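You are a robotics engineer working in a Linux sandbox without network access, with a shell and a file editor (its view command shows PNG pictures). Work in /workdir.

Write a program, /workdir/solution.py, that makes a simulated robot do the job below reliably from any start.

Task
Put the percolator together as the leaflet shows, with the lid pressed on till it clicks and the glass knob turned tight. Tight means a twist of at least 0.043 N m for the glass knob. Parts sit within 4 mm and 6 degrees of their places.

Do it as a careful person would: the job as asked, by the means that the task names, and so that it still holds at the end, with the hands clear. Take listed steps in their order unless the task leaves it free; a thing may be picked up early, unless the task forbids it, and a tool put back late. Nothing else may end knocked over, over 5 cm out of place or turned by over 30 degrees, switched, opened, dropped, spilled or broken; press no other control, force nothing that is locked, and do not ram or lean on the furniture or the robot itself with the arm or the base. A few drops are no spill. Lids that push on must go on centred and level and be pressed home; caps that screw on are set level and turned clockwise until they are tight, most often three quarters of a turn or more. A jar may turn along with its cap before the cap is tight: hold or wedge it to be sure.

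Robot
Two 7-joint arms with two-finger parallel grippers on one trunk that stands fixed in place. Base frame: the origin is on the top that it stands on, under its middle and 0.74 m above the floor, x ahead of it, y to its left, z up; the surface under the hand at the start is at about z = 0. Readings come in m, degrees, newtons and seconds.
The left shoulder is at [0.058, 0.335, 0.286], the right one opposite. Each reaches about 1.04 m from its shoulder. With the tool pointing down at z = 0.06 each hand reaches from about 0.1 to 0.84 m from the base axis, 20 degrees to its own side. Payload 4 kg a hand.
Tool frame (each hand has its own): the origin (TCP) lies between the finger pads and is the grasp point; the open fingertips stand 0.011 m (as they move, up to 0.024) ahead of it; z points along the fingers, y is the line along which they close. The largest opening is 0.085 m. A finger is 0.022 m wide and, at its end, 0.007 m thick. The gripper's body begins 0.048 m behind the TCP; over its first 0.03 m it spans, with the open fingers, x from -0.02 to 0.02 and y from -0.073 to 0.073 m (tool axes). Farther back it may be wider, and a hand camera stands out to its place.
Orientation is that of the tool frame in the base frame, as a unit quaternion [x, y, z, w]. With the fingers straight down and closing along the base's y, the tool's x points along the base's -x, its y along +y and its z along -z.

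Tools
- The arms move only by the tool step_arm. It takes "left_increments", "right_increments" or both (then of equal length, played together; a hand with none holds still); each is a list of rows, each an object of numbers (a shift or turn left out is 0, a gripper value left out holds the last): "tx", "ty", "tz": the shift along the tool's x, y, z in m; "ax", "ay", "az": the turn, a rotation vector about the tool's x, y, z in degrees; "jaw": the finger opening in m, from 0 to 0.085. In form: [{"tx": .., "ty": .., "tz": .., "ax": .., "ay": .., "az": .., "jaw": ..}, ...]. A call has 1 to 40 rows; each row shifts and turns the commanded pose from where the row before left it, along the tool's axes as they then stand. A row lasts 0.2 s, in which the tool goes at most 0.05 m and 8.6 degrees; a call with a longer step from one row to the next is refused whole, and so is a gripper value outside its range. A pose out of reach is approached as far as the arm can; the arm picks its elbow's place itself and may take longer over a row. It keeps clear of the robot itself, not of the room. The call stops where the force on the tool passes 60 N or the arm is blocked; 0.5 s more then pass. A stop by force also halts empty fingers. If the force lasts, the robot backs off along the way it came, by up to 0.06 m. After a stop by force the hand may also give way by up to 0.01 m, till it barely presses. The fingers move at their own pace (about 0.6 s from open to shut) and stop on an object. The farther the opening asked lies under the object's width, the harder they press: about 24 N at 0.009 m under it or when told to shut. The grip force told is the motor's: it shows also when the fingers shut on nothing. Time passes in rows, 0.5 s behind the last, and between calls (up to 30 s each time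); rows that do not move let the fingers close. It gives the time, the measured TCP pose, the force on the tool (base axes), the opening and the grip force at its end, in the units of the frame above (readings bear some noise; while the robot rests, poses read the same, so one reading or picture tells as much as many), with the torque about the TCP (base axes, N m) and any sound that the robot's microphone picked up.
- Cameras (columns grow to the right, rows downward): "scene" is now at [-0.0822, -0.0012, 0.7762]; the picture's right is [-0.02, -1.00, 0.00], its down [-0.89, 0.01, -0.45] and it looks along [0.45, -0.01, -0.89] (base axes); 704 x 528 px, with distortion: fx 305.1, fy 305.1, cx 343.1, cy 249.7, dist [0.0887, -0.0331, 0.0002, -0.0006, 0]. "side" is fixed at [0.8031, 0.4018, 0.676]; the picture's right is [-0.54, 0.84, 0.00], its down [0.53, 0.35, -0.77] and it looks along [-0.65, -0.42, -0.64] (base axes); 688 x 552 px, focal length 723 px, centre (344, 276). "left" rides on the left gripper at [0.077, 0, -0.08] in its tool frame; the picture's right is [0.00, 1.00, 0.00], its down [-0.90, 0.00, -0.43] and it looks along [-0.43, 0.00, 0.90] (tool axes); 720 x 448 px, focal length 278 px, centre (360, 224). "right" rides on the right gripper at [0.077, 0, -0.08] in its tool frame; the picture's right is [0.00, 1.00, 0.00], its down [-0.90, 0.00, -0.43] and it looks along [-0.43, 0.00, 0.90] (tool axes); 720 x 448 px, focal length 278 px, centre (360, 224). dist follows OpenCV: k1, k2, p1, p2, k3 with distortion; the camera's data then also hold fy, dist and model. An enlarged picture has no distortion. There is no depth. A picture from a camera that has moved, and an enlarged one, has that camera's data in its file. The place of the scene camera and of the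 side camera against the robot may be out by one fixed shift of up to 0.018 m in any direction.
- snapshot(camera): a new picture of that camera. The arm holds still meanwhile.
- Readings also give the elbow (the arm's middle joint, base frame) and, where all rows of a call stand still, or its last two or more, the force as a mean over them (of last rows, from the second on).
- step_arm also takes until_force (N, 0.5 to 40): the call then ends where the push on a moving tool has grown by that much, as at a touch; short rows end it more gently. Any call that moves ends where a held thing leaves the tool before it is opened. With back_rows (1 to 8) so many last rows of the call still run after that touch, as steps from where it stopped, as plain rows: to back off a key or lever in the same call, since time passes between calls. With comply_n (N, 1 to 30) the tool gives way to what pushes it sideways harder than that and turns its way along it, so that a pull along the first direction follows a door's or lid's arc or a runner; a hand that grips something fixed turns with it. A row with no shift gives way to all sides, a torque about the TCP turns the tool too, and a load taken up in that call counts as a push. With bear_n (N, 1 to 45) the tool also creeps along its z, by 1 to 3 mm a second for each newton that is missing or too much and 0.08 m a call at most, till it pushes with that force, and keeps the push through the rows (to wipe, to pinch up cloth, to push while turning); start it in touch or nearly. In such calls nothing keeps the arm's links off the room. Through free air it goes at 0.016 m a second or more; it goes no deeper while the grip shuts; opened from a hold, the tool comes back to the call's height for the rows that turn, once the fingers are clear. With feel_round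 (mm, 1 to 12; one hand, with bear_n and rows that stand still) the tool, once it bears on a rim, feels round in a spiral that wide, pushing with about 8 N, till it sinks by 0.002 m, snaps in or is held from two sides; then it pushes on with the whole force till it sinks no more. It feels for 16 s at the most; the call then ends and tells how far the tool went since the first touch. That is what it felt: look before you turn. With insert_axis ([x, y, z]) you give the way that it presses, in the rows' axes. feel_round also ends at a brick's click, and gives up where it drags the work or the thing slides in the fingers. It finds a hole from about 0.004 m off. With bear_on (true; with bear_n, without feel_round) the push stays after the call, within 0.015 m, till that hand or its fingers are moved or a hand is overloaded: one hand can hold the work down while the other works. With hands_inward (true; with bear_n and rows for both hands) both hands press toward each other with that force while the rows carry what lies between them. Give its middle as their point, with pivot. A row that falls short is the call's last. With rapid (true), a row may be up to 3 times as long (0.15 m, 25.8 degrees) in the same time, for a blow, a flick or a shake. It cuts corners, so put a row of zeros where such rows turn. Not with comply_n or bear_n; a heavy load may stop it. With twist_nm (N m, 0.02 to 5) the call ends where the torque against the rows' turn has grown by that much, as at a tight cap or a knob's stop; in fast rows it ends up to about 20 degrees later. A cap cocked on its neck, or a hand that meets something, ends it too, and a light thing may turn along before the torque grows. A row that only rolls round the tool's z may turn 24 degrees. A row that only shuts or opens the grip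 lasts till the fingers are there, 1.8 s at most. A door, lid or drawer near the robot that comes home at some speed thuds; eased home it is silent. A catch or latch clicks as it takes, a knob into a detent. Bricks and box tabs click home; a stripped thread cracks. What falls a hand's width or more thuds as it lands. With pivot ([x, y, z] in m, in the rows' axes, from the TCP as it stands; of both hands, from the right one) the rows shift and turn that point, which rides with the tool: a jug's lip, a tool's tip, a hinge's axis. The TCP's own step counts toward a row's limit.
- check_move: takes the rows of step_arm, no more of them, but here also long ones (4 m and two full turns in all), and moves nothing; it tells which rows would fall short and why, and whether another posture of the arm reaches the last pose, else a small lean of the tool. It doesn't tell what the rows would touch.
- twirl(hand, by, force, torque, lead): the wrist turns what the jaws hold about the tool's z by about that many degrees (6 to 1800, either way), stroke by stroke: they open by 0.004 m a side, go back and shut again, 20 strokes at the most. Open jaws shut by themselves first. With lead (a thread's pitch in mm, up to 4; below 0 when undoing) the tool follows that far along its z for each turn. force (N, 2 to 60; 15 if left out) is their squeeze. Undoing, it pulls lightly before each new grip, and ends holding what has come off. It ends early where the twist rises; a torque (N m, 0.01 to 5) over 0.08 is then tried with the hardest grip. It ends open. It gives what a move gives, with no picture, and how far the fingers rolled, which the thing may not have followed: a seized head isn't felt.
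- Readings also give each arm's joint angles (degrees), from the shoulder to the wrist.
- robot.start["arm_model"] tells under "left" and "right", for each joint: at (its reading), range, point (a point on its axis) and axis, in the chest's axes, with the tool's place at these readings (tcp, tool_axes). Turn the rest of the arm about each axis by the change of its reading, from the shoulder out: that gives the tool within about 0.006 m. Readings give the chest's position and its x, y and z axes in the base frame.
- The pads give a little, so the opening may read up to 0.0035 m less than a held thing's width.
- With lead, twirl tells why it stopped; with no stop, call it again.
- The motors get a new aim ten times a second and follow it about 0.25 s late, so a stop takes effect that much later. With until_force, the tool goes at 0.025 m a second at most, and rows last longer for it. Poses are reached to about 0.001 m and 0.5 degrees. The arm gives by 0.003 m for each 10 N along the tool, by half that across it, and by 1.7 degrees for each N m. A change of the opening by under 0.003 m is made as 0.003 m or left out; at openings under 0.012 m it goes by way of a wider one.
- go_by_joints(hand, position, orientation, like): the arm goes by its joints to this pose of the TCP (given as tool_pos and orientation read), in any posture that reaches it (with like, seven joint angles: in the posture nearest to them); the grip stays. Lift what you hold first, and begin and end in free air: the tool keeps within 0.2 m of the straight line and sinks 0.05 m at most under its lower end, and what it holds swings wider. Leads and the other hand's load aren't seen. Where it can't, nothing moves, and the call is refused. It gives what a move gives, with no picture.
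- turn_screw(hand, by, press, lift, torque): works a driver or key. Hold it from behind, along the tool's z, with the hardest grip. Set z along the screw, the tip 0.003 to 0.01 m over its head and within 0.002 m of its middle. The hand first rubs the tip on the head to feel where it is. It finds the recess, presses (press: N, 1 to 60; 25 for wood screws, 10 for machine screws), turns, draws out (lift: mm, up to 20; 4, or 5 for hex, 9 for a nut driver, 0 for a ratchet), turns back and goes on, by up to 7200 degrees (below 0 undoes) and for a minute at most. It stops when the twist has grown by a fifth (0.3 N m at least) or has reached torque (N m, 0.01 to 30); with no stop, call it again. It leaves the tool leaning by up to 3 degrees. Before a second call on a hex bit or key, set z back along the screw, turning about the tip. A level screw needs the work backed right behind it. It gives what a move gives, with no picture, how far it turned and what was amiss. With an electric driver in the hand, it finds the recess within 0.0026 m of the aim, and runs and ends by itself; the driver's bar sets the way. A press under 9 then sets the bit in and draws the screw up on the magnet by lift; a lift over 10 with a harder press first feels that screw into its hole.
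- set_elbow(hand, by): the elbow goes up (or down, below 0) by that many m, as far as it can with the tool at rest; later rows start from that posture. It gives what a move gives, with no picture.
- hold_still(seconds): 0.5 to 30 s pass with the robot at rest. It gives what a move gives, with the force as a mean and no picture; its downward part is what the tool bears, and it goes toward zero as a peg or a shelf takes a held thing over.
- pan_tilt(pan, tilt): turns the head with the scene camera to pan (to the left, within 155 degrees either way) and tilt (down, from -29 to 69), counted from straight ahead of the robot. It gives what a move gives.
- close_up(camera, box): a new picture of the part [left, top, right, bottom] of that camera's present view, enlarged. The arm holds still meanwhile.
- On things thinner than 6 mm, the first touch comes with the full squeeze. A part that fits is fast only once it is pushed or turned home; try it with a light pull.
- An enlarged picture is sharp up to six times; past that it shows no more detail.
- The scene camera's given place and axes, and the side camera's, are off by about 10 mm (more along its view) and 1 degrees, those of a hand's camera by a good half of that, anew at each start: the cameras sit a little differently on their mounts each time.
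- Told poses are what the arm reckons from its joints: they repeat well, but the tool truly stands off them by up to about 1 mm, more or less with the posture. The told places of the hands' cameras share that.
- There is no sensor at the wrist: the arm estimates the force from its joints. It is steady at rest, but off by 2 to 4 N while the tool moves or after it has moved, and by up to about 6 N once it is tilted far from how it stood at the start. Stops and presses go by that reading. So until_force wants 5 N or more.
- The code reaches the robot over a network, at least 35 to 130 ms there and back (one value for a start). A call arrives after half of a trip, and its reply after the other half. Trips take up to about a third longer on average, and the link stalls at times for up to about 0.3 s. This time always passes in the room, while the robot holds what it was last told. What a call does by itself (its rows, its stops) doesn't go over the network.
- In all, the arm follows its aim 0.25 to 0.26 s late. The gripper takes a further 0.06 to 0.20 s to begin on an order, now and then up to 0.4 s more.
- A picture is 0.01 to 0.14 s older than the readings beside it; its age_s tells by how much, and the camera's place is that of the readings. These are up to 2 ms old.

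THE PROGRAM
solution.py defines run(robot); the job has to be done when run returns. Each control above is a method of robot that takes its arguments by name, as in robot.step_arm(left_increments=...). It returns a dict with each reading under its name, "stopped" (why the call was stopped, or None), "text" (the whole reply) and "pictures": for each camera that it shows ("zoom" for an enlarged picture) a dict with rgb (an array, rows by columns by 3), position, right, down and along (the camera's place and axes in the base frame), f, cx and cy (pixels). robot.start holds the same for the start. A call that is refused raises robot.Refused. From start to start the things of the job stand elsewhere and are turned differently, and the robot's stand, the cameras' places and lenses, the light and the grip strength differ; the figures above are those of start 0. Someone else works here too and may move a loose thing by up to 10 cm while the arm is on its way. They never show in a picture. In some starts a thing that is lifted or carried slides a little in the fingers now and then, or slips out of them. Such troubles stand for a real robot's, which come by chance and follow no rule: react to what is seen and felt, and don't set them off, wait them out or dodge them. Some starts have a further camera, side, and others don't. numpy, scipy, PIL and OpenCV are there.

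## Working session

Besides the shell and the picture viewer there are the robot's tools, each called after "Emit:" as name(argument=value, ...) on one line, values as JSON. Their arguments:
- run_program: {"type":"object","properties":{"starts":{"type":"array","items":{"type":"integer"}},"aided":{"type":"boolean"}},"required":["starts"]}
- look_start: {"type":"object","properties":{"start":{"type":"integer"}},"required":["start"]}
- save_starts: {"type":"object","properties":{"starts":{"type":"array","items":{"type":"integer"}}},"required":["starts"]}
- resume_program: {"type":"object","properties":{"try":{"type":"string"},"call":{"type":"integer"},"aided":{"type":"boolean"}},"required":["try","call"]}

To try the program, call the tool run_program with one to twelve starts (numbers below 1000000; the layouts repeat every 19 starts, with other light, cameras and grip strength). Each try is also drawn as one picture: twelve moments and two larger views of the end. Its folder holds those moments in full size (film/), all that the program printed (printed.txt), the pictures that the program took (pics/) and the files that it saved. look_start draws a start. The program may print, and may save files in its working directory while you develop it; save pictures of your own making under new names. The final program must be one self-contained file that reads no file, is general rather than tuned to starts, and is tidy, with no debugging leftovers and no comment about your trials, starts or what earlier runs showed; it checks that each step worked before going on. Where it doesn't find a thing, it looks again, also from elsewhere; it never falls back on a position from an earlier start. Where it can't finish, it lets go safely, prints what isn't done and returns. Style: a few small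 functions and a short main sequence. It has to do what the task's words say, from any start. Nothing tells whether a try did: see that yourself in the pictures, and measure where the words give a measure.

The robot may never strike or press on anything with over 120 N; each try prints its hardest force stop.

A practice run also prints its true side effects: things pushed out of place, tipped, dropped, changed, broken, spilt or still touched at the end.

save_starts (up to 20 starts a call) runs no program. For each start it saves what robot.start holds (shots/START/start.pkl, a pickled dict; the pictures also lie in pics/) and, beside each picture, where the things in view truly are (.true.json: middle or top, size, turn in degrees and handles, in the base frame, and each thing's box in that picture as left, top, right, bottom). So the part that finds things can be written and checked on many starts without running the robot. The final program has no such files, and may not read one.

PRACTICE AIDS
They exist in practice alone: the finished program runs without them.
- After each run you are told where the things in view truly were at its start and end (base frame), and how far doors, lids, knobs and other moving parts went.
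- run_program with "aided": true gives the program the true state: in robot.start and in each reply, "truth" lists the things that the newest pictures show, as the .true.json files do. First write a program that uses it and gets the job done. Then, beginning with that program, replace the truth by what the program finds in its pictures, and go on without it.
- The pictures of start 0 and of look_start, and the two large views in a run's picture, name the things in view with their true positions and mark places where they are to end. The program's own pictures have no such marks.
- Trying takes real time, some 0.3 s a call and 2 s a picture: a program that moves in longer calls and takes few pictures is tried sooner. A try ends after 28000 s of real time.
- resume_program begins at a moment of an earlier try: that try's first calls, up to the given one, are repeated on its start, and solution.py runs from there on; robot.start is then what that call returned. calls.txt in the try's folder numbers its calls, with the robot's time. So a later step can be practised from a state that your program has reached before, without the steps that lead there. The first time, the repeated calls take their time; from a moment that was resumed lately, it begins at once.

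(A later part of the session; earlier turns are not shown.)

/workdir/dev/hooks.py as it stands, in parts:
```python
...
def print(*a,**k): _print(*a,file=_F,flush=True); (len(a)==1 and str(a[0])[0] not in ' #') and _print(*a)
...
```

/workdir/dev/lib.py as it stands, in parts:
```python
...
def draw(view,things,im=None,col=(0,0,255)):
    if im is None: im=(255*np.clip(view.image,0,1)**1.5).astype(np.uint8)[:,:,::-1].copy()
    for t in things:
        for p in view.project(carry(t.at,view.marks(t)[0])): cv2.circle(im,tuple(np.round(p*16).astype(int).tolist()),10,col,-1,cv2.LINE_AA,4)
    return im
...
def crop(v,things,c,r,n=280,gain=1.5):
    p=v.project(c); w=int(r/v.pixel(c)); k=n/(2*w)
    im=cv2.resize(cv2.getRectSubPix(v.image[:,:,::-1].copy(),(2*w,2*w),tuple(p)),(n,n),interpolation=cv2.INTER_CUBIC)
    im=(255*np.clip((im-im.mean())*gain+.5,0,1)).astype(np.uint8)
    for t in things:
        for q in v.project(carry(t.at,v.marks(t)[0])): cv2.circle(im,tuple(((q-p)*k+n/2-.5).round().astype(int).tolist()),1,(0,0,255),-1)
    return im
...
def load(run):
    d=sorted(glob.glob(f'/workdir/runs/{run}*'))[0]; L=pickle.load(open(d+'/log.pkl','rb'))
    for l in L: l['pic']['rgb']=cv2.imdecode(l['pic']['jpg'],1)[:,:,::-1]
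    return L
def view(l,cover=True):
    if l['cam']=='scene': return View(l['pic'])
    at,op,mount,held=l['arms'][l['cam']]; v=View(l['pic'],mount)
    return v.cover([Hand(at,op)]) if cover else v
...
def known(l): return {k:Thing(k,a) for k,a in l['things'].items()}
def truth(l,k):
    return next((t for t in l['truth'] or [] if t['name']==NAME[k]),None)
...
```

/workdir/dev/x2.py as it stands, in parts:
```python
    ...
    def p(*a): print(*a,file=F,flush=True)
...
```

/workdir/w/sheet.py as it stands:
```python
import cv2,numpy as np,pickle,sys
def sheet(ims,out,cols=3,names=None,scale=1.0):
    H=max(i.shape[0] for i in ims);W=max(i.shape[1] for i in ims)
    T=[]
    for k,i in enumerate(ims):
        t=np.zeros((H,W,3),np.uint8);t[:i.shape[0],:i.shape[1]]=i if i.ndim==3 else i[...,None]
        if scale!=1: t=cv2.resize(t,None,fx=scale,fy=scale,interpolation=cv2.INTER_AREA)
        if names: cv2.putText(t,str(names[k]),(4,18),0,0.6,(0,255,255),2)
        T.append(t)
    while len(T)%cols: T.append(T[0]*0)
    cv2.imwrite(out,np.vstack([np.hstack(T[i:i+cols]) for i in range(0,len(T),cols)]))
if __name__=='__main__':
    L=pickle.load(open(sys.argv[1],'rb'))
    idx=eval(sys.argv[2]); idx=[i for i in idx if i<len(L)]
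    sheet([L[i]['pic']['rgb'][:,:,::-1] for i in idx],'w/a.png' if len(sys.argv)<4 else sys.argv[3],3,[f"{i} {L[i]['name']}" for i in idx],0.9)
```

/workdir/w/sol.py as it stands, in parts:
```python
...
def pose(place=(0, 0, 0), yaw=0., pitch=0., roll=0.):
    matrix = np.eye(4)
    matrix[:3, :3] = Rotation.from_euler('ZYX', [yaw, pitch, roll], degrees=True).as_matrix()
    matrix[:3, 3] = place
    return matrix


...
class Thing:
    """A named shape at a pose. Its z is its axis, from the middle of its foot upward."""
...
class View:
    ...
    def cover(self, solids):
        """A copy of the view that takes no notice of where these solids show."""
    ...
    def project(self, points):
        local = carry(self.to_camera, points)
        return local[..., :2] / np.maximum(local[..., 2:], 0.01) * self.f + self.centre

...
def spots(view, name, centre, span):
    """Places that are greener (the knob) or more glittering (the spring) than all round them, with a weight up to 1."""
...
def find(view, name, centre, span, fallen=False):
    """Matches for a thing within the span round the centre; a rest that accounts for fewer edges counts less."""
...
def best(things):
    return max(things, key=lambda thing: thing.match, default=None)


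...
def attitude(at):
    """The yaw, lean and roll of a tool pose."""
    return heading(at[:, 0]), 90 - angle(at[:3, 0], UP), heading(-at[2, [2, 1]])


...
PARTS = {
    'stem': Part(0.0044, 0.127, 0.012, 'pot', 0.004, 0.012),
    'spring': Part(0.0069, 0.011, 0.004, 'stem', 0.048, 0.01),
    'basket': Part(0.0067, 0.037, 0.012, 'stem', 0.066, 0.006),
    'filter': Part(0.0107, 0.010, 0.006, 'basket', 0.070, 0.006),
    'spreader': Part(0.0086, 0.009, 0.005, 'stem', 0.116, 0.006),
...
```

```bash
cd /workdir && head -2 runs/021_start10/dev.txt; grep -E "^(left|right) \[" runs/021_start10/dev.txt | sed 's/right //' | cut -c1-300
```

```text
15.6 [-20.0, -2.4, 4.2, 97.3, 0.1, 85.2, 24.2] [0.3298, 0.4505, 0.3698] None
17.3 [-14.1, -2.7, 9.7, 97.5, 0.4, 85.1, 23.8] [0.3298, -0.4501, 0.3701] None
[0.15  0.15  0.025] [-50.   0.  -0.] 3.2 3.2 every row is in reach
[0.15  0.15  0.025] [ 0.  0. -0.] 2.0 2.0 every row is in reach
[0.15  0.15  0.025] [60.  0. -0.] 0.5 0.5 every row is in reach
[0.15  0.15  0.025] [120.   0.  -0.] 1.0 1.0 every row is in reach
[0.15  0.15  0.025] [170.   0.  -0.] 2.3 2.3 every row is in reach
[0.15  0.25  0.025] [-50.   0.  -0.] 3.3 3.3 right hand would fall short: row 8 (row 8: the arm would meet the other arm; short by 0.135 m and 0.0 degrees; another posture of the arm reaches the last pose)
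[0.15  0.25  0.025] [ 0.  0. -0.] 2.0 2.0 every row is in reach
[0.15  0.25  0.025] [60.  0. -0.] 0.5 0.5 right hand would fall short: row 7, 8, 9 (row 7: the arm would meet the other arm; short by 0.022 m and 2.0 degrees; no clear posture reaches the last pose from here; it does with the tool turned by [8.0, 13.0, 0.0] degrees about the base axes)
[0.15  0.25  0.025] [120.   0.  -0.] 1.0 1.0 right hand would fall short: row 7, 8, 9 (row 7: the arm would meet the other arm; short by 0.033 m and 5.0 degrees; no clear posture reaches the last pose from here; it does with the tool turned by [4.0, 14.0, 0.0] degrees about the base axes)
[0.15  0.25  0.025] [170.   0.  -0.] 2.2 2.2 right hand would fall short: row 7, 8, 9 (row 7: the arm would meet the other arm; short by 0.021 m and 5.0 degrees; no clear posture reaches the last pose from here; it does with the tool turned by [3.0, 15.0, 0.0] degrees about the base axes)
[0.15  0.33  0.025] [-50.   0.  -0.] 3.3 10.2 right hand would fall short: row 7, 8, 9 (row 7: the arm would meet the other arm; short by 0.054 m and 4.0 degrees; no clear posture reaches the last pose from here)
[0.15  0.33  0.025] [ 0.  0. -0.] 2.1 8.9 right hand would fall short: row 7, 8, 9 (row 7: the arm would meet the other arm; short by 0.057 m and 0.0 degrees; no clear posture reaches the last pose from here; it does with the tool turned by [0.0, 15.0, 0.0] degrees about the base axes)
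[0.15  0.33  0.025] [60.  0. -0.] 0.6 7.4 right hand would fall short: row 7, 8, 9 (row 7: the arm would meet the other arm; short by 0.088 m and 6.0 degrees; no clear posture reaches the last pose from here)
[0.15  0.33  0.025] [120.   0.  -0.] 0.9 7.8 right hand would fall short: row 7, 8, 9 (row 7: the arm would meet the other arm; short by 0.048 m and 7.0 degrees; no clear posture reaches the last pose from here)
[0.15  0.33  0.025] [170.   0.  -0.] 2.2 9.1 right hand would fall short: row 7, 8, 9 (row 7: the arm would meet the other arm; short by 0.099 m and 21.0 degrees; no clear posture reaches the last pose from here)
[0.2   0.15  0.025] [-50.   0.  -0.] 3.1 3.1 every row is in reach
[0.2   0.15  0.025] [ 0.  0. -0.] 1.8 1.8 every row is in reach
[0.2   0.15  0.025] [60.  0. -0.] 0.3 0.3 every row is in reach
[0.2   0.15  0.025] [120.   0.  -0.] 1.2 1.2 every row is in reach
[0.2   0.15  0.025] [170.   0.  -0.] 2.4 2.4 every row is in reach
[0.2   0.25  0.025] [-50.   0.  -0.] 3.2 3.2 every row is in reach
[0.2   0.25  0.025] [ 0.  0. -0.] 1.9 1.9 every row is in reach
[0.2   0.25  0.025] [60.  0. -0.] 0.4 0.4 every row is in reach
[0.2   0.25  0.025] [120.   0.  -0.] 1.1 1.1 every row is in reach
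[0.2   0.25  0.025] [170.   0.  -0.] 2.3 2.3 every row is in reach
[0.2   0.33  0.025] [-50.   0.  -0.] 3.5 5.3 every row is in reach
[0.2   0.33  0.025] [ 0.  0. -0.] 2.3 8.5 right hand would fall short: row 7 (row 7: the arm would meet the other arm; short by 0.003 m and 0.0 degrees; another posture of the arm reaches the last pose)
[0.2   0.33  0.025] [60.  0. -0.] 0.8 0.5 every row is in reach
[0.2   0.33  0.025] [120.   0.  -0.] 1.4 2.0 every row is in reach
[0.2   0.33  0.025] [170.   0.  -0.] 2.7 inf right hand would fall short: row 7, 8, 9 (row 7: the arm would meet the other arm; short by 0.024 m and 5.0 degrees; no clear posture reaches the last pose from here; it does with the tool turned by [3.0, 15.0, 0.0] degrees about the base axes)
[0.26  0.15  0.025] [-50.   0.  -0.] 2.9 2.9 every row is in reach
[0.26  0.15  0.025] [ 0.  0. -0.] 1.7 1.7 every row is in reach
[0.26  0.15  0.025] [60.  0. -0.] 0.2 0.2 every row is in reach
[0.26  0.15  0.025] [120.   0.  -0.] 1.3 1.3 every row is in reach
[0.26  0.15  0.025] [170.   0.  -0.] 2.6 2.6 every row is in reach
[0.26  0.25  0.025] [-50.   0.  -0.] 3.0 3.0 every row is in reach
[0.26  0.25  0.025] [ 0.  0. -0.] 1.8 1.8 every row is in reach
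[0.26  0.25  0.025] [60.  0. -0.] 0.3 0.3 every row is in reach
[0.26  0.25  0.025] [120.   0.  -0.] 1.2 1.2 every row is in reach
[0.26  0.25  0.025] [170.   0.  -0.] 2.5 2.5 every row is in reach
[0.26  0.33  0.025] [-50.   0.  -0.] 6.4 8.7 every row is in reach
[0.26  0.33  0.025] [ 0.  0. -0.] 5.2 7.8 every row is in reach
[0.26  0.33  0.025] [60.  0. -0.] 3.7 1.5 every row is in reach
[0.26  0.33  0.025] [120.   0.  -0.] 4.5 5.6 every row is in reach
[0.26  0.33  0.025] [170.   0.  -0.] 5.8 inf every row is in reach
[ 0.17  -0.36   0.025] [-13. -10.  -0.] inf 1.5 right hand would fall short: row 8, 9 (row 8: joint 4 at its end (1 is at the shoulder); short by 0.084 m and 0.0 degrees; no clear posture reaches the last pose from here; it does with the tool turned by [3.0, 15.0, 0.0] degrees about the base axes)
[ 0.17  -0.36   0.025] [-13. -20.  -0.] inf 1.5 right hand would fall short: row 9 (row 9: joint 4 at its end (1 is at the shoulder); short by 0.046 m and 0.0 degrees; no clear posture reaches the last pose from here; it does with the tool turned by [14.0, -3.0, -5.0] degrees about the base axes)
[ 0.17  -0.36   0.025] [-13. -30.  -0.] inf 1.5 every row is in reach
[ 0.17  -0.36   0.025] [-13. -40.  -0.] 0.0 1.5 every row is in reach
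[ 0.21  -0.33   0.025] [  2. -10.  -0.] inf 2.5 right hand would fall short: row 8, 9 (row 8: joint 4 at its end (1 is at the shoulder); short by 0.056 m and 3.0 degrees; no clear posture reaches the last pose from here; it does with the tool turned by [-11.0, 10.0, 2.0] degrees about the base axes)
[ 0.21  -0.33   0.025] [  2. -20.  -0.] inf 2.5 every row is in reach
[ 0.21  -0.33   0.025] [  2. -30.  -0.] 0.0 2.5 every row is in reach
[ 0.21  -0.33   0.025] [  2. -40.  -0.] 0.0 2.5 every row is in reach
[ 0.17  -0.25   0.025] [ 37. -10.  -0.] inf 3.7 right hand would fall short: row 8, 9 (row 8: joint 4 at its end (1 is at the shoulder); short by 0.078 m and 5.0 degrees; no clear posture reaches the last pose from here; it does with the tool turned by [-15.0, 2.0, 2.0] degrees about the base axes)
[ 0.17  -0.25   0.025] [ 37. -20.  -0.] inf 3.7 every row is in reach
[ 0.17  -0.25   0.025] [ 37. -30.  -0.] 0.9 3.7 every row is in reach
[ 0.17  -0.25   0.025] [ 37. -40.  -0.] 0.0 3.7 every row is in reach
[ 0.17  -0.36   0.025] [-13.  10.  -0.] inf 1.5 right hand would fall short: row 8, 9 (row 8: joint 4 at its end (1 is at the shoulder); short by 0.106 m and 14.0 degrees; no clear posture reaches the last pose from here)
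[ 0.17  -0.36   0.025] [-13.  20.  -0.] inf 1.5 right hand would fall short: row 8, 9 (row 8: joint 4 at its end (1 is at the shoulder); short by 0.113 m and 23.0 degrees; no clear posture reaches the last pose from here)
[ 0.17  -0.36   0.025] [-13.  30.  -0.] inf 1.5 right hand would fall short: row 8, 9 (row 8: joint 4 at its end (1 is at the shoulder); short by 0.116 m and 31.0 degrees; no clear posture reaches the last pose from here)
[ 0.17  -0.36   0.025] [-13.  40.  -0.] inf 1.5 right hand would fall short: row 8, 9 (row 8: joint 4 at its end (1 is at the shoulder); short by 0.12 m and 40.0 degrees; no clear posture reaches the last pose from here)
[ 0.21  -0.33   0.025] [ 2. 10. -0.] inf 2.5 right hand would fall short: row 8, 9 (row 8: joint 4 at its end (1 is at the shoulder); short by 0.106 m and 8.0 degrees; no clear posture reaches the last pose from here; it does with the tool turned by [-22.0, 21.0, -4.0] degrees about the base axes)
[ 0.21  -0.33   0.025] [ 2. 20. -0.] inf 2.5 right hand would fall short: row 8, 9 (row 8: joint 4 at its end (1 is at the shoulder); short by 0.114 m and 15.0 degrees; no clear posture reaches the last pose from here)
[ 0.21  -0.33   0.025] [ 2. 30. -0.] inf 2.5 right hand would fall short: row 8, 9 (row 8: joint 4 at its end (1 is at the shoulder); short by 0.12 m and 23.0 degrees; no clear posture reaches the last pose from here)
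[ 0.21  -0.33   0.025] [ 2. 40. -0.] inf 2.5 right hand would fall short: row 8, 9 (row 8: joint 4 at its end (1 is at the shoulder); short by 0.124 m and 33.0 degrees; no clear posture reaches the last pose from here)
[ 0.17  -0.25   0.025] [37. 10. -0.] inf 3.7 right hand would fall short: row 8, 9 (row 8: joint 4 at its end (1 is at the shoulder); short by 0.11 m and 8.0 degrees; no clear posture reaches the last pose from here; it does with the tool turned by [-18.0, 24.0, 0.0] degrees about the base axes)
[ 0.17  -0.25   0.025] [37. 20. -0.] inf 3.7 right hand would fall short: row 8, 9 (row 8: joint 4 at its end (1 is at the shoulder); short by 0.118 m and 15.0 degrees; no clear posture reaches the last pose from here)
[ 0.17  -0.25   0.025] [37. 30. -0.] inf 3.7 right hand would fall short: row 8, 9 (row 8: joint 4 at its end (1 is at the shoulder); short by 0.122 m and 24.0 degrees; no clear posture reaches the last pose from here)
[ 0.17  -0.25   0.025] [37. 40. -0.] inf 3.7 right hand would fall short: row 8, 9 (row 8: joint 4 at its end (1 is at the shoulder); short by 0.126 m and 34.0 degrees; no clear posture reaches the last pose from here)
```

```bash
cd /workdir && grep -n -B3 -A14 "left the tool" runs/01[5-9]*/dev.txt | grep -E "left the|grip\[|choose|err.*tt([1-9][0-9]+)|lower|sight" | cut -c1-210; grep -h "check_grip" runs/01[89]*/dev.txt | awk -F'[][]' '{split($4,a,", "); if (a[1]^2+a[2]^2+a[3]^2>6) print}' | cut -c1-150
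```

```text
runs/018_start1/dev.txt-51- choose[55] right grasp [-15.0, -0.0, 1.0] goal [304.0, -16.0, 104.0] [90.0, 0.0, -0.0] pot True
runs/018_start1/dev.txt-52- grip[56] filter m0.82 [204.9, 314.0, 6.7] t0.5 err[-1.0, 0.0, -1.3] tt0 w 0.0211 off [-0.1, -1.0, -0.4]
runs/018_start1/dev.txt:53:   [144] NOTE ['stopped in row 4 (right hand): the held thing left the tool; the commanded pose is now the']
runs/018_start1/dev.txt-54-the filter left the fingers
runs/018_start1/dev.txt-65- choose[66] right grasp [-7.0, -0.0, 0.0] goal [303.0, -16.0, 104.0] [90.0, 0.0, -0.0] pot True
runs/018_start1/dev.txt-67- choose[68] right grasp [-6.0, -0.0, 1.0] goal [303.0, -16.0, 104.0] [90.0, 0.0, -0.0] pot True
runs/018_start1/dev.txt-86- choose[85] right grasp [-2.0, -5.0, -0.0] goal [306.0, -18.0, 164.0] [60.0, 0.0, -0.0] pot True
runs/018_start1/dev.txt-87- grip[86] lid m0.94 [391.3, -346.1, 6.4] t8.3 err[-0.7, -0.1, 0.3] tt8 w 0.0304 off [-0.2, 0.6, 0.5]
runs/018_start1/dev.txt:88:   [231] NOTE ['heard: thud', 'stopped in row 7 (right hand): the held thing left the tool; the commanded pose is now the']
runs/018_start1/dev.txt-89-the lid left the fingers
runs/018_start1/dev.txt-98- choose[96] right grasp [17.0, 0.0, -0.0] goal [306.0, -19.0, 164.0] [60.0, 0.0, -0.0] pot True
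runs/018_start1/dev.txt-100- choose[98] right grasp [20.0, -0.0, -0.0] goal [306.0, -19.0, 164.0] [60.0, 0.0, -0.0] pot True
runs/018_start1/dev.txt-101- grip[99] lid m0.93 [340.8, -234.5, 7.6] t0.3 err[-0.2, -0.5, -0.4] tt0 w 0.0296 off [0.7, 0.1, -0.1]
runs/018_start1/dev.txt-102- check_grip[101] shift [0.2, 0.0, -1.4] turn 0.1 lid m0.81 [271.2, -81.0, 178.2] t0.5 err[0.2, -0.1, 1.2] tt0
runs/018_start4/dev.txt-42- choose[46] left grasp [-33.0, 0.0, -0.0] goal [303.0, -40.0, 115.0] [-60.0, 0.0, -0.0] pot True
runs/018_start4/dev.txt-43- grip[47] basket m0.82 [300.5, 189.2, 8.4] t0.2 err[-0.5, 0.3, 0.4] tt0 w 0.0136 off [0.0, 0.3, -0.3]
runs/018_start4/dev.txt:44:   [114] NOTE ['stopped in row 5 (left hand): the held thing left the tool; the commanded pose is now the ']
runs/018_start4/dev.txt-45-the basket left the fingers
runs/018_start4/dev.txt-57- choose[57] left grasp [-90.0, 59.0, 1.0] goal [299.0, 190.0, 60.0] [-30.0, -32.0, -0.0] pot False
runs/019_start0/dev.txt-56- choose[57] right grasp [-52.0, 0.0, 0.0] goal [287.0, 14.0, 126.0] [90.0, 0.0, -0.0] pot True
runs/019_start0/dev.txt-57- grip[58] filter m0.84 [213.0, 329.6, 8.5] t0.2 err[0.0, 0.6, 0.5] tt0 w 0.0221 off [-0.4, 0.4, 0.2]
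runs/019_start0/dev.txt:59:   [162] NOTE ['heard: thud', 'stopped in row 3 (right hand): the held thing left the tool; the commanded pose is now the']
runs/019_start0/dev.txt-60-the filter left the fingers
runs/019_start0/dev.txt-62- in_place[61] NO rel [0.6, 3.8, -0.2] ev [0.02, 0.11] filter m0.16 [286.8, 18.8, 69.8] t0.7 err[69.9, -254.3, 61.8] tt180
runs/019_start0/dev.txt-67-      lid m0.64 [373.2, -324.7, 4.5] t2.1 err[-1.3, 2.3, -3.5] tt10
runs/019_start0/dev.txt-68-      filter m0.72 [211.8, 270.6, 28.4] t155.6 err[-4.3, 0.8, 5.1] tt180
runs/019_start0/dev.txt-71- choose[68] NONE
runs/019_start0/dev.txt-72- inspect[70] filter m0.68 [218.1, 272.1, 23.1] t153.6 err[-2.1, 0.7, -0.0] tt180
runs/019_start0/dev.txt-73- choose[70] NONE
runs/019_start2/dev.txt-74- choose[76] right grasp [25.0, 0.0, 0.0] goal [273.0, 102.0, 165.0] [60.0, 0.0, -0.0] pot True
runs/019_start2/dev.txt-75- grip[77] lid m0.89 [389.2, -221.6, 7.4] t0.1 err[0.2, 0.4, -0.6] tt0 w 0.0297 off [0.1, -0.8, -0.0]
runs/019_start2/dev.txt:76:   [214] NOTE ['stopped in row 5 (right hand): the held thing left the tool; the commanded pose is now the']
runs/019_start2/dev.txt-77-the lid left the fingers
runs/019_start2/dev.txt-86- choose[87] right grasp [14.0, 0.0, -0.0] goal [274.0, 103.0, 165.0] [60.0, 0.0, -0.0] pot True
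runs/019_start2/dev.txt-88- choose[89] right grasp [19.0, 0.0, 0.0] goal [274.0, 103.0, 165.0] [60.0, 0.0, -0.0] pot True
runs/019_start2/dev.txt-89- grip[90] lid m0.89 [389.0, -230.0, 8.3] t0.1 err[-0.0, 1.0, 0.3] tt0 w 0.0299 off [-0.1, -0.0, -0.4]
runs/019_start2/dev.txt-90- check_grip[92] shift [-0.2, 0.5, -0.1] turn 0.1 lid m0.86 [237.8, 39.9, 171.2] t0.1 err[-0.2, -0.0, 0.2] tt0
runs/019_start7/dev.txt-68- choose[72] left grasp [-80.0, 5.0, 3.0] goal [354.0, 7.0, 165.0] [-60.0, 0.0, -0.0] pot True
runs/019_start7/dev.txt-69- grip[73] lid m0.83 [201.4, -152.1, 5.6] t5.9 err[-0.6, 1.0, 0.5] tt6 w 0.03 off [-0.1, -0.4, 0.5]
runs/019_start7/dev.txt:70:   [202] NOTE ['stopped in row 5 (left hand): the held thing left the tool; the commanded pose is now the ']
runs/019_start7/dev.txt-71-the lid left the fingers
runs/019_start7/dev.txt-80- choose[83] left grasp [-75.0, 5.0, 1.0] goal [354.0, 8.0, 165.0] [-60.0, 0.0, -0.0] pot True
runs/019_start7/dev.txt-82- choose[85] left grasp [-69.0, 5.0, 1.0] goal [354.0, 8.0, 165.0] [-60.0, 0.0, -0.0] pot True
runs/019_start7/dev.txt-83- grip[86] lid m0.84 [192.6, -137.4, 5.6] t5.2 err[-1.1, 0.6, 0.5] tt6 w 0.0304 off [-0.4, -0.9, -0.2]
runs/019_start7/dev.txt-84- check_grip[88] shift [0.6, 1.2, 0.5] turn 0.0 lid m0.83 [315.3, 69.9, 175.9] t0.3 err[-0.6, 1.0, 0.9] tt0
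 check_grip[71] shift [1.1, 0.7, -3.1] turn 0.5 filter m0.83 [303.4, -70.1, 173.6] t0.7 err[0.4, -0.2, 0.6] tt1
 check_grip[40] shift [-1.2, -0.6, -3.5] turn 2.0 spring m0.41 [230.3, 127.6, 174.9] t1.9 err[-4.4, 2.5, -5.2] tt0
 check_grip[58] shift [-2.9, 0.5, 1.2] turn 1.3 spring m0.53 [227.4, 128.5, 169.4] t1.1 err[-7.5, 4.3, -8.8] tt2
 check_grip[64] shift [-1.0, -0.1, -2.5] turn 1.9 spring m0.48 [230.1, 128.1, 173.4] t1.8 err[-4.6, 2.9, -4.7] tt0
 check_grip[67] shift [-2.1, 0.7, 1.7] turn 2.2 spring m0.52 [228.9, 126.3, 169.6] t2.2 err[-7.4, 2.5, -7.5] tt11
 check_grip[88] shift [-2.7, -0.1, -3.6] turn 0.5 spring m0.48 [228.6, 127.4, 173.9] t0.7 err[-5.5, 3.4, -7.2] tt0
 check_grip[100] shift [-3.2, 1.1, 2.0] turn 0.4 spring m0.49 [226.4, 127.0, 168.9] t0.4 err[-9.5, 4.9, -8.3] tt3
 check_grip[32] shift [0.5, -1.1, 4.9] turn 0.4 stem m0.67 [264.5, 56.9, 147.8] t0.4 err[0.1, -0.4, 2.7] tt1
 check_grip[104] shift [0.8, -0.8, -2.5] turn 0.1 stem m0.78 [289.8, 64.1, 157.2] t0.2 err[0.0, -0.9, 1.2] tt0
 check_grip[32] shift [0.9, -0.2, -2.6] turn 0.3 stem m0.73 [268.9, 2.2, 156.1] t0.7 err[-0.9, -0.6, 2.1] tt0
 check_grip[98] shift [-2.0, -0.4, 1.7] turn 1.7 knob m0.47 [508.0, 68.2, 173.9] t1.6 err[-0.1, -0.3, 0.5] tt2
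```

```bash
cd /workdir && sed -n 148,166p runs/019_start0/calls.txt; cat dev/t_plan.py; cat dev/sets.py dev/t_scene.py
```

```text
148 244.2 s step_arm
149 244.2 s close_up
150 245.1 s step_arm
151 246.7 s step_arm
152 247.9 s step_arm
153 251.1 s step_arm
154 252.7 s step_arm
155 253.8 s step_arm
156 254.9 s step_arm
157 255.7 s step_arm
158 256.5 s step_arm
159 257.2 s step_arm
160 258.0 s step_arm
161 258.8 s step_arm
162 260.4 s step_arm
163 261.4 s step_arm
164 262.5 s step_arm
165 264.0 s step_arm
166 265.0 s step_arm
from lib import *
def bench(s):
    class R: pass
    R.start=pickle.load(open(f'/workdir/shots/{s}/start.pkl','rb'))
    b=Bench(R); T=true(s)
    for k,t in T.items():
        if k=='leaflet': b.things[k]=Thing(k,pose(t['c']*[1,1,0],t['yaw']+90))
        elif k=='pot': b.things[k]=Thing(k,pose(t['c']*[1,1,0])); b.things['fittings']=Thing('fittings',pose(t['c']*[1,1,0],t['yaw']))
        else:
            yaw={(6,'knob'):-100,(10,'spring'):90}.get((s%19,k),0)
            b.things[k]=Thing(k,pose(t['c'],yaw,t['tilt'])@pose(-Thing(k).middle))
    return b
if __name__=='__main__':
  for s in eval(sys.argv[1]):
    b=bench(s); out=f'{s:2d}'; t0=time.time()
    for name in PARTS:
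        for k in range(4):
            p=b.choose(name,b.arms)
            if not p: out+=f' {name} NONE'; break
            g=attitude(p.grasp); out+=f" |{name[:3]} {p.arm.name[0]} {g[0]:.0f},{g[1]:.0f}"
            new=p.part.moved(p.goal@inv(p.grasp))
            if p.into_pot: out+=f" d{(new.foot[2]-PARTS[name].seat)*1e3:.0f}"; break
            b.things[name]=new; out+=f' ->t{new.tilt:.0f} {np.round(attitude(p.goal)[:2])} {new.foot.round(2)}'
        t=b.things.pop(name); b.done.append(name)
        if t.tilt<2 and t.radius>0.02: b.places.append(t.foot)
    print(out,f'{time.time()-t0:.0f}s',flush=True)
from lib import *
def cases(runs,name):
    """(kind, label, views, true middle, tool pose, tilt)"""
    out=[]
    for run in runs:
        L=load(run)
        for i,l in enumerate(L):
            if l['cam']=='scene' or not l['truth']: continue
            t=truth(l,name)
            if not t: continue
            at,op,mount,h=l['arms'][l['cam']]; c=np.array(t['centre'])
            if h and h[0]==name and l['name']=='check_grip' and L[i-1]['name']!='check_grip': out.append(('held',f'{run}:{i}',[view(l)],c,at,t['tilt']))
            if not h and l['name']=='choose' and L[i-1]['name']=='inspect' and name not in l['done'] and len(l['done'])==list(PARTS).index(name):
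                t0=truth(L[i-1],name)
                if t0 and norm(np.array(t0['centre'])-c)<.002:
                    out.append(('hover',f'{run}:{i-1}',[view(L[i-1])],c,at,t['tilt'])); out.append(('pick',f'{run}:{i}',[view(L[i-1]),view(l)],c,at,t['tilt']))
    return out
from lib import *
from multiprocessing import Pool
def one(d):
    s=int(d.split('start')[1]); L=pickle.load(open(d+'/log.pkl','rb')); T=true(s); out=f'{s%19:2d} '
    V=[View(l['pic']) for l in L[1:]]; C=[(x,y) for x in (.28,.68) for y in (.36,0,-.36)]
    t0=time.time(); lf=find_leaflet(View(L[0]['pic']),V); known=[lf]
    out+=f"leaf {lf.match:.2f} {norm(lf.foot[:2]-T['leaflet']['c'][:2])*1e3:.0f} {wrap(heading(lf.at[:,0])-T['leaflet']['yaw']-90):.0f}"
    bad=[]
    for name in 'pot basket lid filter spreader stem knob spring'.split():
        F=[(t,v) for v,c in zip(V,C) for t in find(v.cover(known),name,c,0.2)]
        ok=[norm(t.middle[:2]-T[name]['c'][:2])<0.05 for t,v in F]
        g=lambda o:max([x[0].match for x,b in zip(F,ok) if b==o]+[0])
        b=best(x[0] for x in F); known.append(b)
        out+=f'|{name[:3]} {g(True)*100:.0f}/{g(False)*100:.0f}'+(f' t{b.tilt:.0f}' if name in ('knob','spring') else '')
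        if name=='pot':
            f=find_fittings(V,b); known.append(f); out+=f" y{wrap(heading(f.at[:,0])-T['pot']['yaw']):.0f} {f.match:.2f}"
        if name in ('knob','spring'):
            t,v=max([x for x,b in zip(F,ok) if not b] or F,key=lambda x:x[0].match)
            bad.append(cv2.getRectSubPix((255*np.clip(v.image,0,1)**2).astype(np.uint8)[:,:,::-1].copy(),(72,72),tuple(v.project(t.middle))))
    return out+f' {time.time()-t0:.0f}s',np.vstack(bad)
if __name__=='__main__':
    B=[]
    with Pool(2) as p:
        for o,b in p.imap(one,SURVEY): print(o,flush=True); B.append(b)
    cv2.imwrite('../w/a.png',np.hstack(B))
```

```bash
cd /workdir/dev && export OMP_NUM_THREADS=1 OPENBLAS_NUM_THREADS=1 && python3 - <<'E'
from lib import *
L=load('019_start1')
ims=[]
for i in (87,88):
    l=L[i]; v=view(l); at=l['arms'][l['cam']][0]; print(i,l['cam'],l['name'],at[:3,3].round(3),np.round(attitude(at)),truth(l,'knob'))
    im=draw(v,[]); im[v.open==0]//=2
    c=np.array([0.172,-0.367,0.016]); cv2.circle(im,tuple(v.project(c).astype(int).tolist()),30,(0,0,255),1); ims.append(im)
    print([(round(t.match,2),t.middle.round(3),round(t.tilt)) for t in find(v,'knob',c,0.12 if i==87 else 0.015,True)], spots(v,'knob',c,0.12))
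cv2.imwrite('../w/a.png',np.hstack(ims))
E
grep knob ../runs/019_start1/dev.txt | head
```

```text
87 right inspect [ 0.171 -0.369  0.22 ] [-16.  -0.  -1.] {'name': 'glass knob', 'centre': [0.172, -0.367, 0.024], 'size': [0.034, 0.034, 0.031], 'yaw': -169.0, 'tilt': 0, 'foot_top_z': [0.008, 0.039]}
[(np.float64(0.17), array([ 0.171, -0.368,  0.022]), 0), (np.float64(0.08), array([ 0.164, -0.366,  0.02 ]), 90), (np.float64(0.11), array([ 0.17 , -0.367,  0.018]), 90), (np.float64(0.12), array([ 0.17 , -0.366,  0.019]), 122), (np.float64(0.14), array([ 0.168, -0.366,  0.013]), 122), (np.float64(0.12), array([ 0.168, -0.366,  0.015]), 180), (np.float64(0.12), array([ 0.168, -0.366,  0.015]), 180)] [(np.float32(0.5419663), array([ 0.171, -0.363,  0.016]))]
88 right inspect [ 0.171 -0.369  0.22 ] [-16.  -0.  -1.] {'name': 'glass knob', 'centre': [0.172, -0.367, 0.024], 'size': [0.034, 0.034, 0.031], 'yaw': -169.0, 'tilt': 0, 'foot_top_z': [0.008, 0.039]}
[(np.float64(0.23), array([ 0.17 , -0.367,  0.021]), 0), (np.float64(0.09), array([ 0.171, -0.367,  0.02 ]), 90), (np.float64(0.09), array([ 0.171, -0.367,  0.019]), 90), (np.float64(0.12), array([ 0.169, -0.367,  0.016]), 122), (np.float64(0.08), array([ 0.171, -0.367,  0.021]), 122), (np.float64(0.14), array([ 0.17 , -0.367,  0.02 ]), 180), (np.float64(0.14), array([ 0.173, -0.368,  0.022]), 180)] [(np.float32(0.56613696), array([ 0.17 , -0.363,  0.016]))]
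      knob m0.44 [162.0, -357.1, 29.7] t122.0 err[-2.5, -1.0, -2.6] tt0
## put_in ('knob',) call 248 t 389 pic 87
the knob is not where it was seen
## put_in ('knob',) call 253 t 395 pic 89
the knob is nowhere to be seen
## put_in ('knob',) call 279 t 438 pic 104
the knob is nowhere to be seen
## put_in ('knob',) call 304 t 481 pic 119
the knob is nowhere to be seen
## put_in ('knob',) call 329 t 525 pic 134
```

View /workdir/w/a.png

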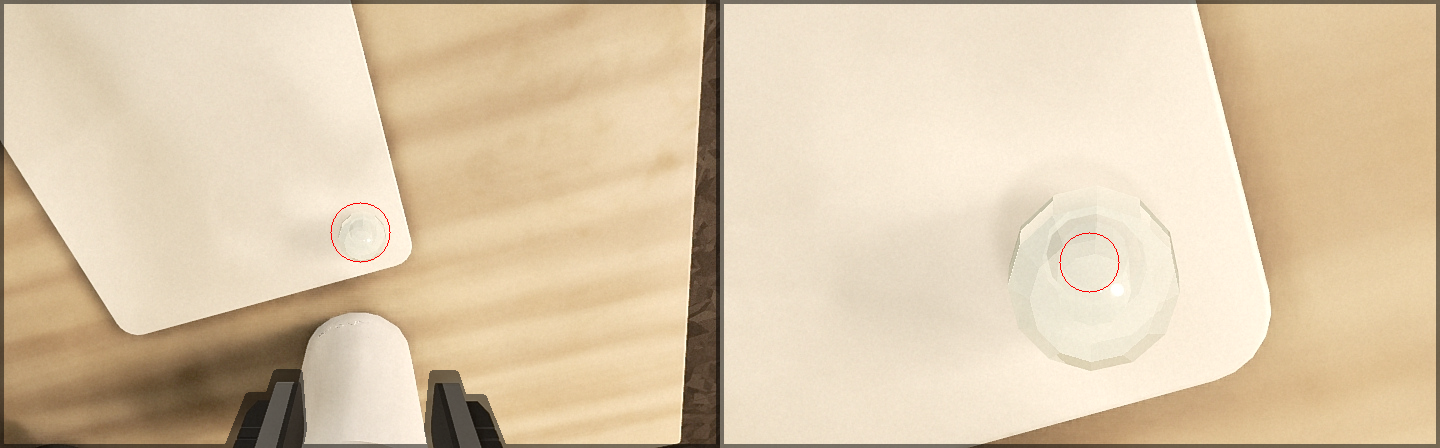

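```bash
cd /workdir/dev && export OMP_NUM_THREADS=1 OPENBLAS_NUM_THREADS=1 && cat > t_seen.py <<'E'
from lib import *
from multiprocessing import Pool
def one(d):
    L=load(d.split('/')[-1]); out=[]
    for i,l in enumerate(L):
        if l['cam']=='scene' or l['name']!='inspect' or L[i-1]['name']=='inspect' or not l['truth']: continue
        v=view(l); c=l['arms'][l['cam']][0][:3,3]*[1,1,0]
        for name in sys.argv[1].split(','):
            if name in l['done']: continue
            t=truth(l,name); K=[x for k,x in known(l).items() if k!=name]
            wanted=len(l['done'])==list(PARTS).index(name)
            if not wanted:
                K+=[Thing(k,pose(x['centre'],0,x['tilt'])@pose(-Thing(k).middle)) for k in PARTS for x in [truth(l,k)] if x and k not in known(l) and k not in l['done']]
            F=find(v.cover(K),name,c,0.12)
            ok=[bool(t) and norm(f.middle-t['centre'])<.015 for f in F]
            g=lambda o:best(f for f,b in zip(F,ok) if b==o)
            s=f"{d.split('/')[-1]}:{i} {name}"
            if g(True):
                s+=f" TRUE {g(True).match:.2f} t{g(True).tilt:.0f}/{t['tilt']}"
                if wanted and L[i+1]['name']=='inspect':
                    G=find(view(L[i+1]).cover(K),name,g(True).middle,0.015); f=best(G)
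                    s+=f" close {f.match:.2f} t{f.tilt:.0f} next {max([x.match for x in G if abs(x.tilt-f.tilt)>20]+[0]):.2f} err {((f.middle-t['centre'])*1e3).round(1)}" if f else ' close NONE'
            elif wanted: s+=' MISSED'
            if g(False): s+=f" false {g(False).match:.2f}"
            if F or wanted: out.append(s)
    return out
if __name__=='__main__':
    with Pool(2) as p:
        for o in p.imap(one,sorted(sum((glob.glob(f'/workdir/runs/{r}*') for r in sys.argv[2:]),[]))): print(*o,sep='\n',flush=True)
E
timeout 550 python3 t_seen.py knob,spring 018 019 | grep -v "^$"
```

```text
018_start1:28 knob false 0.21
018_start1:28 spring TRUE 0.47 t0/0 false 0.39
018_start1:36 knob false 0.12
018_start1:36 spring TRUE 0.72 t0/0 close 0.59 t0 next 0.17 err [-0.4  1.6  3.5] false 0.27
018_start1:45 knob false 0.04
018_start1:67 knob false 0.11
018_start1:75 knob false 0.08
018_start1:97 knob false 0.21
018_start2:28 knob false 0.20
018_start2:28 spring false 0.44
018_start2:36 knob false 0.21
018_start2:36 spring TRUE 0.46 t0/0 close 0.58 t0 next 0.16 err [ 0.3 -0.3  3.7] false 0.45
018_start2:60 knob false 0.11
018_start2:60 spring TRUE 0.51 t0/0 close 0.56 t0 next 0.19 err [ 0.3 -0.5  3.7] false 0.40
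018_start2:84 knob false 0.15
018_start2:84 spring TRUE 0.54 t0/0 close 0.63 t0 next 0.18 err [-0.2 -0.3  2.1] false 0.39
018_start2:116 knob false 0.19
018_start2:116 spring MISSED false 0.52
018_start3:28 knob false 0.23
018_start3:28 spring TRUE 0.33 t0/0 false 0.28
018_start3:36 knob false 0.08
018_start3:36 spring TRUE 0.57 t0/0 close 0.43 t0 next 0.23 err [-0.8  0.3  2.7] false 0.33
018_start3:45 knob false 0.17
018_start3:62 knob false 0.04
018_start3:71 knob TRUE 0.29 t0/0
018_start3:82 knob TRUE 0.36 t0/0 close 0.45 t0 next 0.27 err [-1.2  0.5 -3.7]
018_start4:28 knob false 0.14
018_start4:28 spring TRUE 0.39 t0/0 false 0.51
018_start4:36 knob false 0.02
018_start4:36 spring TRUE 0.55 t0/0 close 0.54 t0 next 0.22 err [-0.1  0.7  3.4] false 0.47
018_start4:78 knob TRUE 0.39 t0/0
018_start4:87 knob TRUE 0.44 t0/0 false 0.10
018_start4:98 knob TRUE 0.42 t0/0 close 0.51 t0 next 0.34 err [-1.9 -0.2 -3.8] false 0.06
018_start4:101 knob TRUE 0.49 t0/0 close 0.55 t0 next 0.36 err [ 0.2  0.7 -3.5]
019_start0:28 knob false 0.22
019_start0:28 spring TRUE 0.52 t0/0 false 0.54
019_start0:36 knob false 0.10
019_start0:36 spring TRUE 0.48 t0/0 close 0.62 t0 next 0.26 err [ 0.2 -0.   3.6] false 0.33
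019_start0:45 knob false 0.24
019_start1:28 knob false 0.16
019_start1:28 spring TRUE 0.52 t0/0 false 0.30
019_start1:36 knob false 0.12
019_start1:36 spring TRUE 0.66 t0/0 close 0.51 t0 next 0.17 err [-0.3  1.7  3.4] false 0.40
019_start1:45 knob false 0.07
019_start1:67 knob TRUE 0.17 t0/0 false 0.09
019_start1:87 knob TRUE 0.18 t0/0 close 0.23 t0 next 0.14 err [-1.5 -0.5 -2.7]
019_start10:66 knob false 0.32
019_start10:66 spring false 0.52
019_start10:83 knob false 0.11
019_start10:83 spring false 0.59
019_start10:100 knob false 0.30
019_start10:100 spring false 0.45
019_start10:117 knob false 0.10
019_start10:117 spring false 0.52
019_start10:134 knob false 0.34
019_start10:134 spring false 0.44
019_start13:28 knob false 0.16
019_start13:28 spring TRUE 0.29 t0/0 false 0.34
019_start13:36 knob false 0.23
019_start13:36 spring TRUE 0.64 t0/0 close 0.56 t0 next 0.48 err [-1.2  1.6  3. ] false 0.44
019_start13:45 knob false 0.09
019_start13:54 knob false 0.15
019_start13:62 knob TRUE 0.19 t122/0
019_start13:71 knob false 0.03
019_start13:82 knob TRUE 0.38 t0/0 close 0.42 t0 next 0.28 err [-1.6  0.3 -3.6] false 0.06
019_start2:28 knob false 0.21
019_start2:28 spring false 0.49
019_start2:36 spring TRUE 0.49 t0/0 close 0.56 t0 next 0.17 err [-0.2 -0.6  3.6] false 0.39
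019_start2:45 knob false 0.08
019_start2:66 knob TRUE 0.10 t90/0 false 0.06
019_start2:75 knob TRUE 0.39 t0/0 false 0.11
019_start2:88 knob TRUE 0.37 t0/0
019_start2:99 knob TRUE 0.47 t0/0 close 0.55 t0 next 0.35 err [-0.9  1.6 -4.3] false 0.05
019_start3:28 knob false 0.19
019_start3:28 spring TRUE 0.50 t0/0 false 0.33
019_start3:36 spring TRUE 0.60 t0/0 close 0.46 t0 next 0.14 err [-0.9  0.7  3.2] false 0.30
019_start3:45 knob false 0.13
019_start3:71 knob TRUE 0.32 t0/0 false 0.06
019_start3:82 knob TRUE 0.35 t0/0 close 0.44 t0 next 0.26 err [-1.1  0.4 -4. ]
019_start6:28 spring TRUE 0.45 t0/0 false 0.40
019_start6:36 spring TRUE 0.59 t0/0 close 0.51 t0 next 0.20 err [1.2 0.2 4. ] false 0.33
019_start6:80 knob false 0.12
019_start6:91 knob TRUE 0.41 t0/122 close 0.45 t122 next 0.29 err [ 0.1  1.1 -0.4]
019_start6:94 knob TRUE 0.36 t180/92 close 0.55 t90 next 0.24 err [ 0.3 -2.  -1.8] false 0.05
019_start7:28 knob false 0.10
019_start7:28 spring TRUE 0.63 t0/0 false 0.45
019_start7:36 knob false 0.20
019_start7:36 spring TRUE 0.46 t0/0 close 0.56 t0 next 0.14 err [-0.8  0.4  2.8] false 0.33
019_start7:45 knob false 0.34
019_start7:62 knob TRUE 0.34 t122/0 false 0.24
019_start7:71 knob false 0.14
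019_start7:95 knob TRUE 0.33 t0/0 close 0.48 t0 next 0.30 err [-0.9  0.7 -3.2]
```

```bash
cd /workdir/dev && export OMP_NUM_THREADS=1 OPENBLAS_NUM_THREADS=1 && python3 - <<'E'
from lib import *
rows=[]
for name,C in (('knob',[('018_start1',28),('018_start1',97),('018_start2',36),('018_start3',28),('019_start0',45),('019_start10',66),('019_start13',36),('019_start7',45),('019_start7',62)]),('spring',[('018_start1',28),('018_start2',28),('018_start2',116),('018_start4',28),('019_start0',28),('019_start10',66),('019_start10',83),('019_start2',28),('019_start7',28)])):
  r=[]
  for run,i in C:
    l=load(run)[i]; v=view(l); c=l['arms'][l['cam']][0][:3,3]*[1,1,0]; t=truth(l,name)
    K=[x for k,x in known(l).items() if k!=name]+[Thing(k,pose(x['centre'],0,x['tilt'])@pose(-Thing(k).middle)) for k in PARTS for x in [truth(l,k)] if x and k!=name and k not in known(l) and k not in l['done']]
    f=best(f for f in find(v.cover(K),name,c,0.12) if not(t and norm(f.middle-t['centre'])<.015))
    im=crop(v,[],f.middle,0.04,160,1); cv2.putText(im,f'{f.match:.2f} t{f.tilt:.0f}',(2,12),0,.45,(0,0,255)); r.append(im)
  rows.append(np.hstack(r))
cv2.imwrite('../w/a.png',np.vstack(rows))
E
```

```text
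(no output)
```

View /workdir/w/a.png

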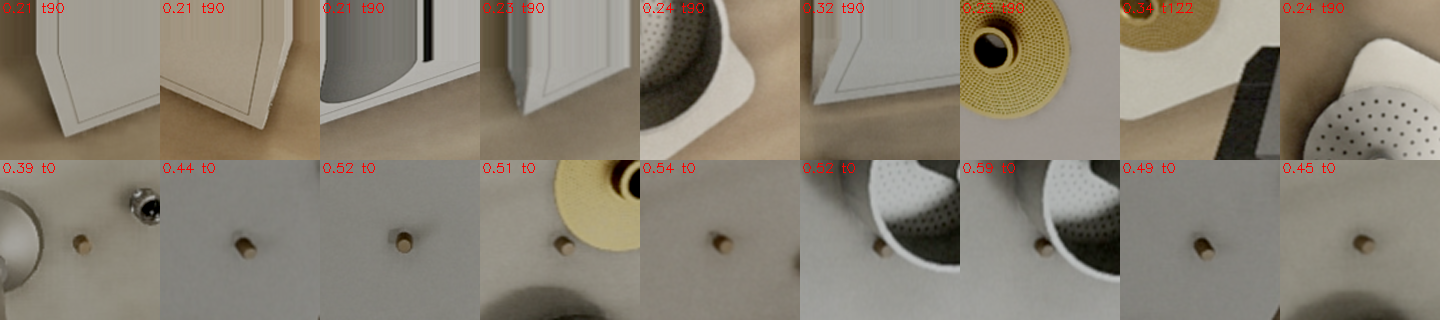

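```bash
cd /workdir/dev && export OMP_NUM_THREADS=1 OPENBLAS_NUM_THREADS=1 && python3 - <<'E'
from lib import *
r=[]
for run,i in [('018_start2',117),('018_start2',37),('019_start3',37),('018_start3',37)]:
    l=load(run)[i]; v=view(l)
    d=inv(v.to_camera)[:3,2]; c=v.eye+d*(0.016-v.eye[2])/d[2]
    F=find(v,'spring',c,0.015); print(run,i,[(round(f.match,2),round(f.tilt)) for f in F], spots(v,'spring',c,0.015))
    r.append(crop(v,[best(F)] if F else [],c,0.025,300,1))
cv2.imwrite('../w/a.png',np.hstack(r))
E
grep -c . ../runs/019_start10/dev.txt; grep -h "spring m" ../runs/01[89]*/dev.txt | grep "^      "
```

```text
018_start2 117 [] []
018_start2 37 [(np.float64(0.56), 0), (np.float64(0.55), 0), (np.float64(0.14), 90), (np.float64(0.13), 90)] [(1, array([0.41514543, 0.24283984, 0.016     ]))]
019_start3 37 [] []
018_start3 37 [] []
179
      spring m0.59 [347.7, 158.9, 5.7] t0.0 err[2.7, -0.1, -2.4] tt0
      spring m0.36 [424.9, 242.4, 3.1] t0.0 err[4.9, -0.6, -5.1] tt0
      spring m0.43 [375.0, 269.3, 2.9] t0.0 err[64.0, 198.3, -1.2] tt93
      spring m0.37 [221.0, 286.9, 10.2] t90.0 err[-96.6, 210.1, -2.8] tt93
      spring m0.44 [247.9, 257.4, 3.2] t0.0 err[2.9, 1.4, -5.0] tt0
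      spring m0.52 [323.0, 291.1, 4.3] t0.0 err[3.0, 1.1, -3.8] tt0
      spring m0.49 [341.6, 159.3, 5.6] t0.0 err[-1.4, 1.3, -2.5] tt0
      spring m0.58 [348.6, 158.8, 5.1] t0.0 err[3.6, -0.2, -3.0] tt0
      spring m0.47 [262.1, 234.7, 4.5] t0.0 err[-2.9, -0.3, -3.6] tt0
      spring m0.42 [425.9, 255.2, 8.8] t90.0 err[9.5, 4.1, -8.2] tt0
      spring m0.48 [246.3, 256.4, 6.0] t0.0 err[1.3, 0.4, -2.1] tt0
      spring m0.55 [364.0, 60.1, 4.0] t0.0 err[3.0, 1.1, -4.1] tt0
      spring m0.39 [359.8, 259.1, 7.3] t90.0 err[3.7, 5.7, -9.7] tt0
```

View /workdir/w/a.png

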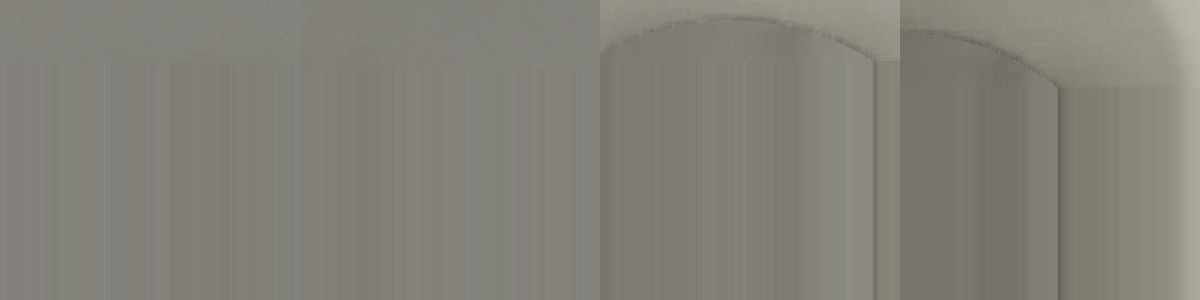

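```bash
cd /workdir/dev && export OMP_NUM_THREADS=1 OPENBLAS_NUM_THREADS=1 && cat >> lib.py <<'E'
def centre(v,z=0.016):
    h,w=v.open.shape; d=inv(v.to_camera)[:3,:3]@np.r_[(np.array([w/2,h/2])-v.centre)/v.f,1]; return v.eye+d*(z-v.eye[2])/d[2]
E
python3 - <<'E'
from lib import *
r=[]
for run,i in [('018_start2',117),('018_start2',37),('019_start3',37),('018_start3',37)]:
    l=load(run)[i]; v=view(l); c=centre(v)
    F=find(v,'spring',c,0.015); print(run,i,[(round(f.match,2),round(f.tilt)) for f in F], spots(v,'spring',c,0.015))
    r.append(crop(v,[best(F)] if F else [],c,0.025,300,1))
cv2.imwrite('../w/a.png',np.hstack(r))
E
```

```text
018_start2 117 [(np.float64(0.18), 0), (np.float64(0.18), 0), (np.float64(0.09), 90), (np.float64(0.08), 90)] [(np.float32(0.71461034), array([0.37636017, 0.27256362, 0.016     ]))]
018_start2 37 [(np.float64(0.56), 0), (np.float64(0.18), 90), (np.float64(0.14), 90)] [(1, array([0.41842349, 0.24052014, 0.016     ]))]
019_start3 37 [(np.float64(0.45), 0), (np.float64(0.13), 90), (np.float64(0.14), 90)] [(1, array([0.2420985 , 0.25593358, 0.016     ]))]
018_start3 37 [(np.float64(0.41), 0), (np.float64(0.28), 0), (np.float64(0.23), 90), (np.float64(0.23), 90)] [(1, array([0.24301497, 0.25498943, 0.016     ]))]
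```

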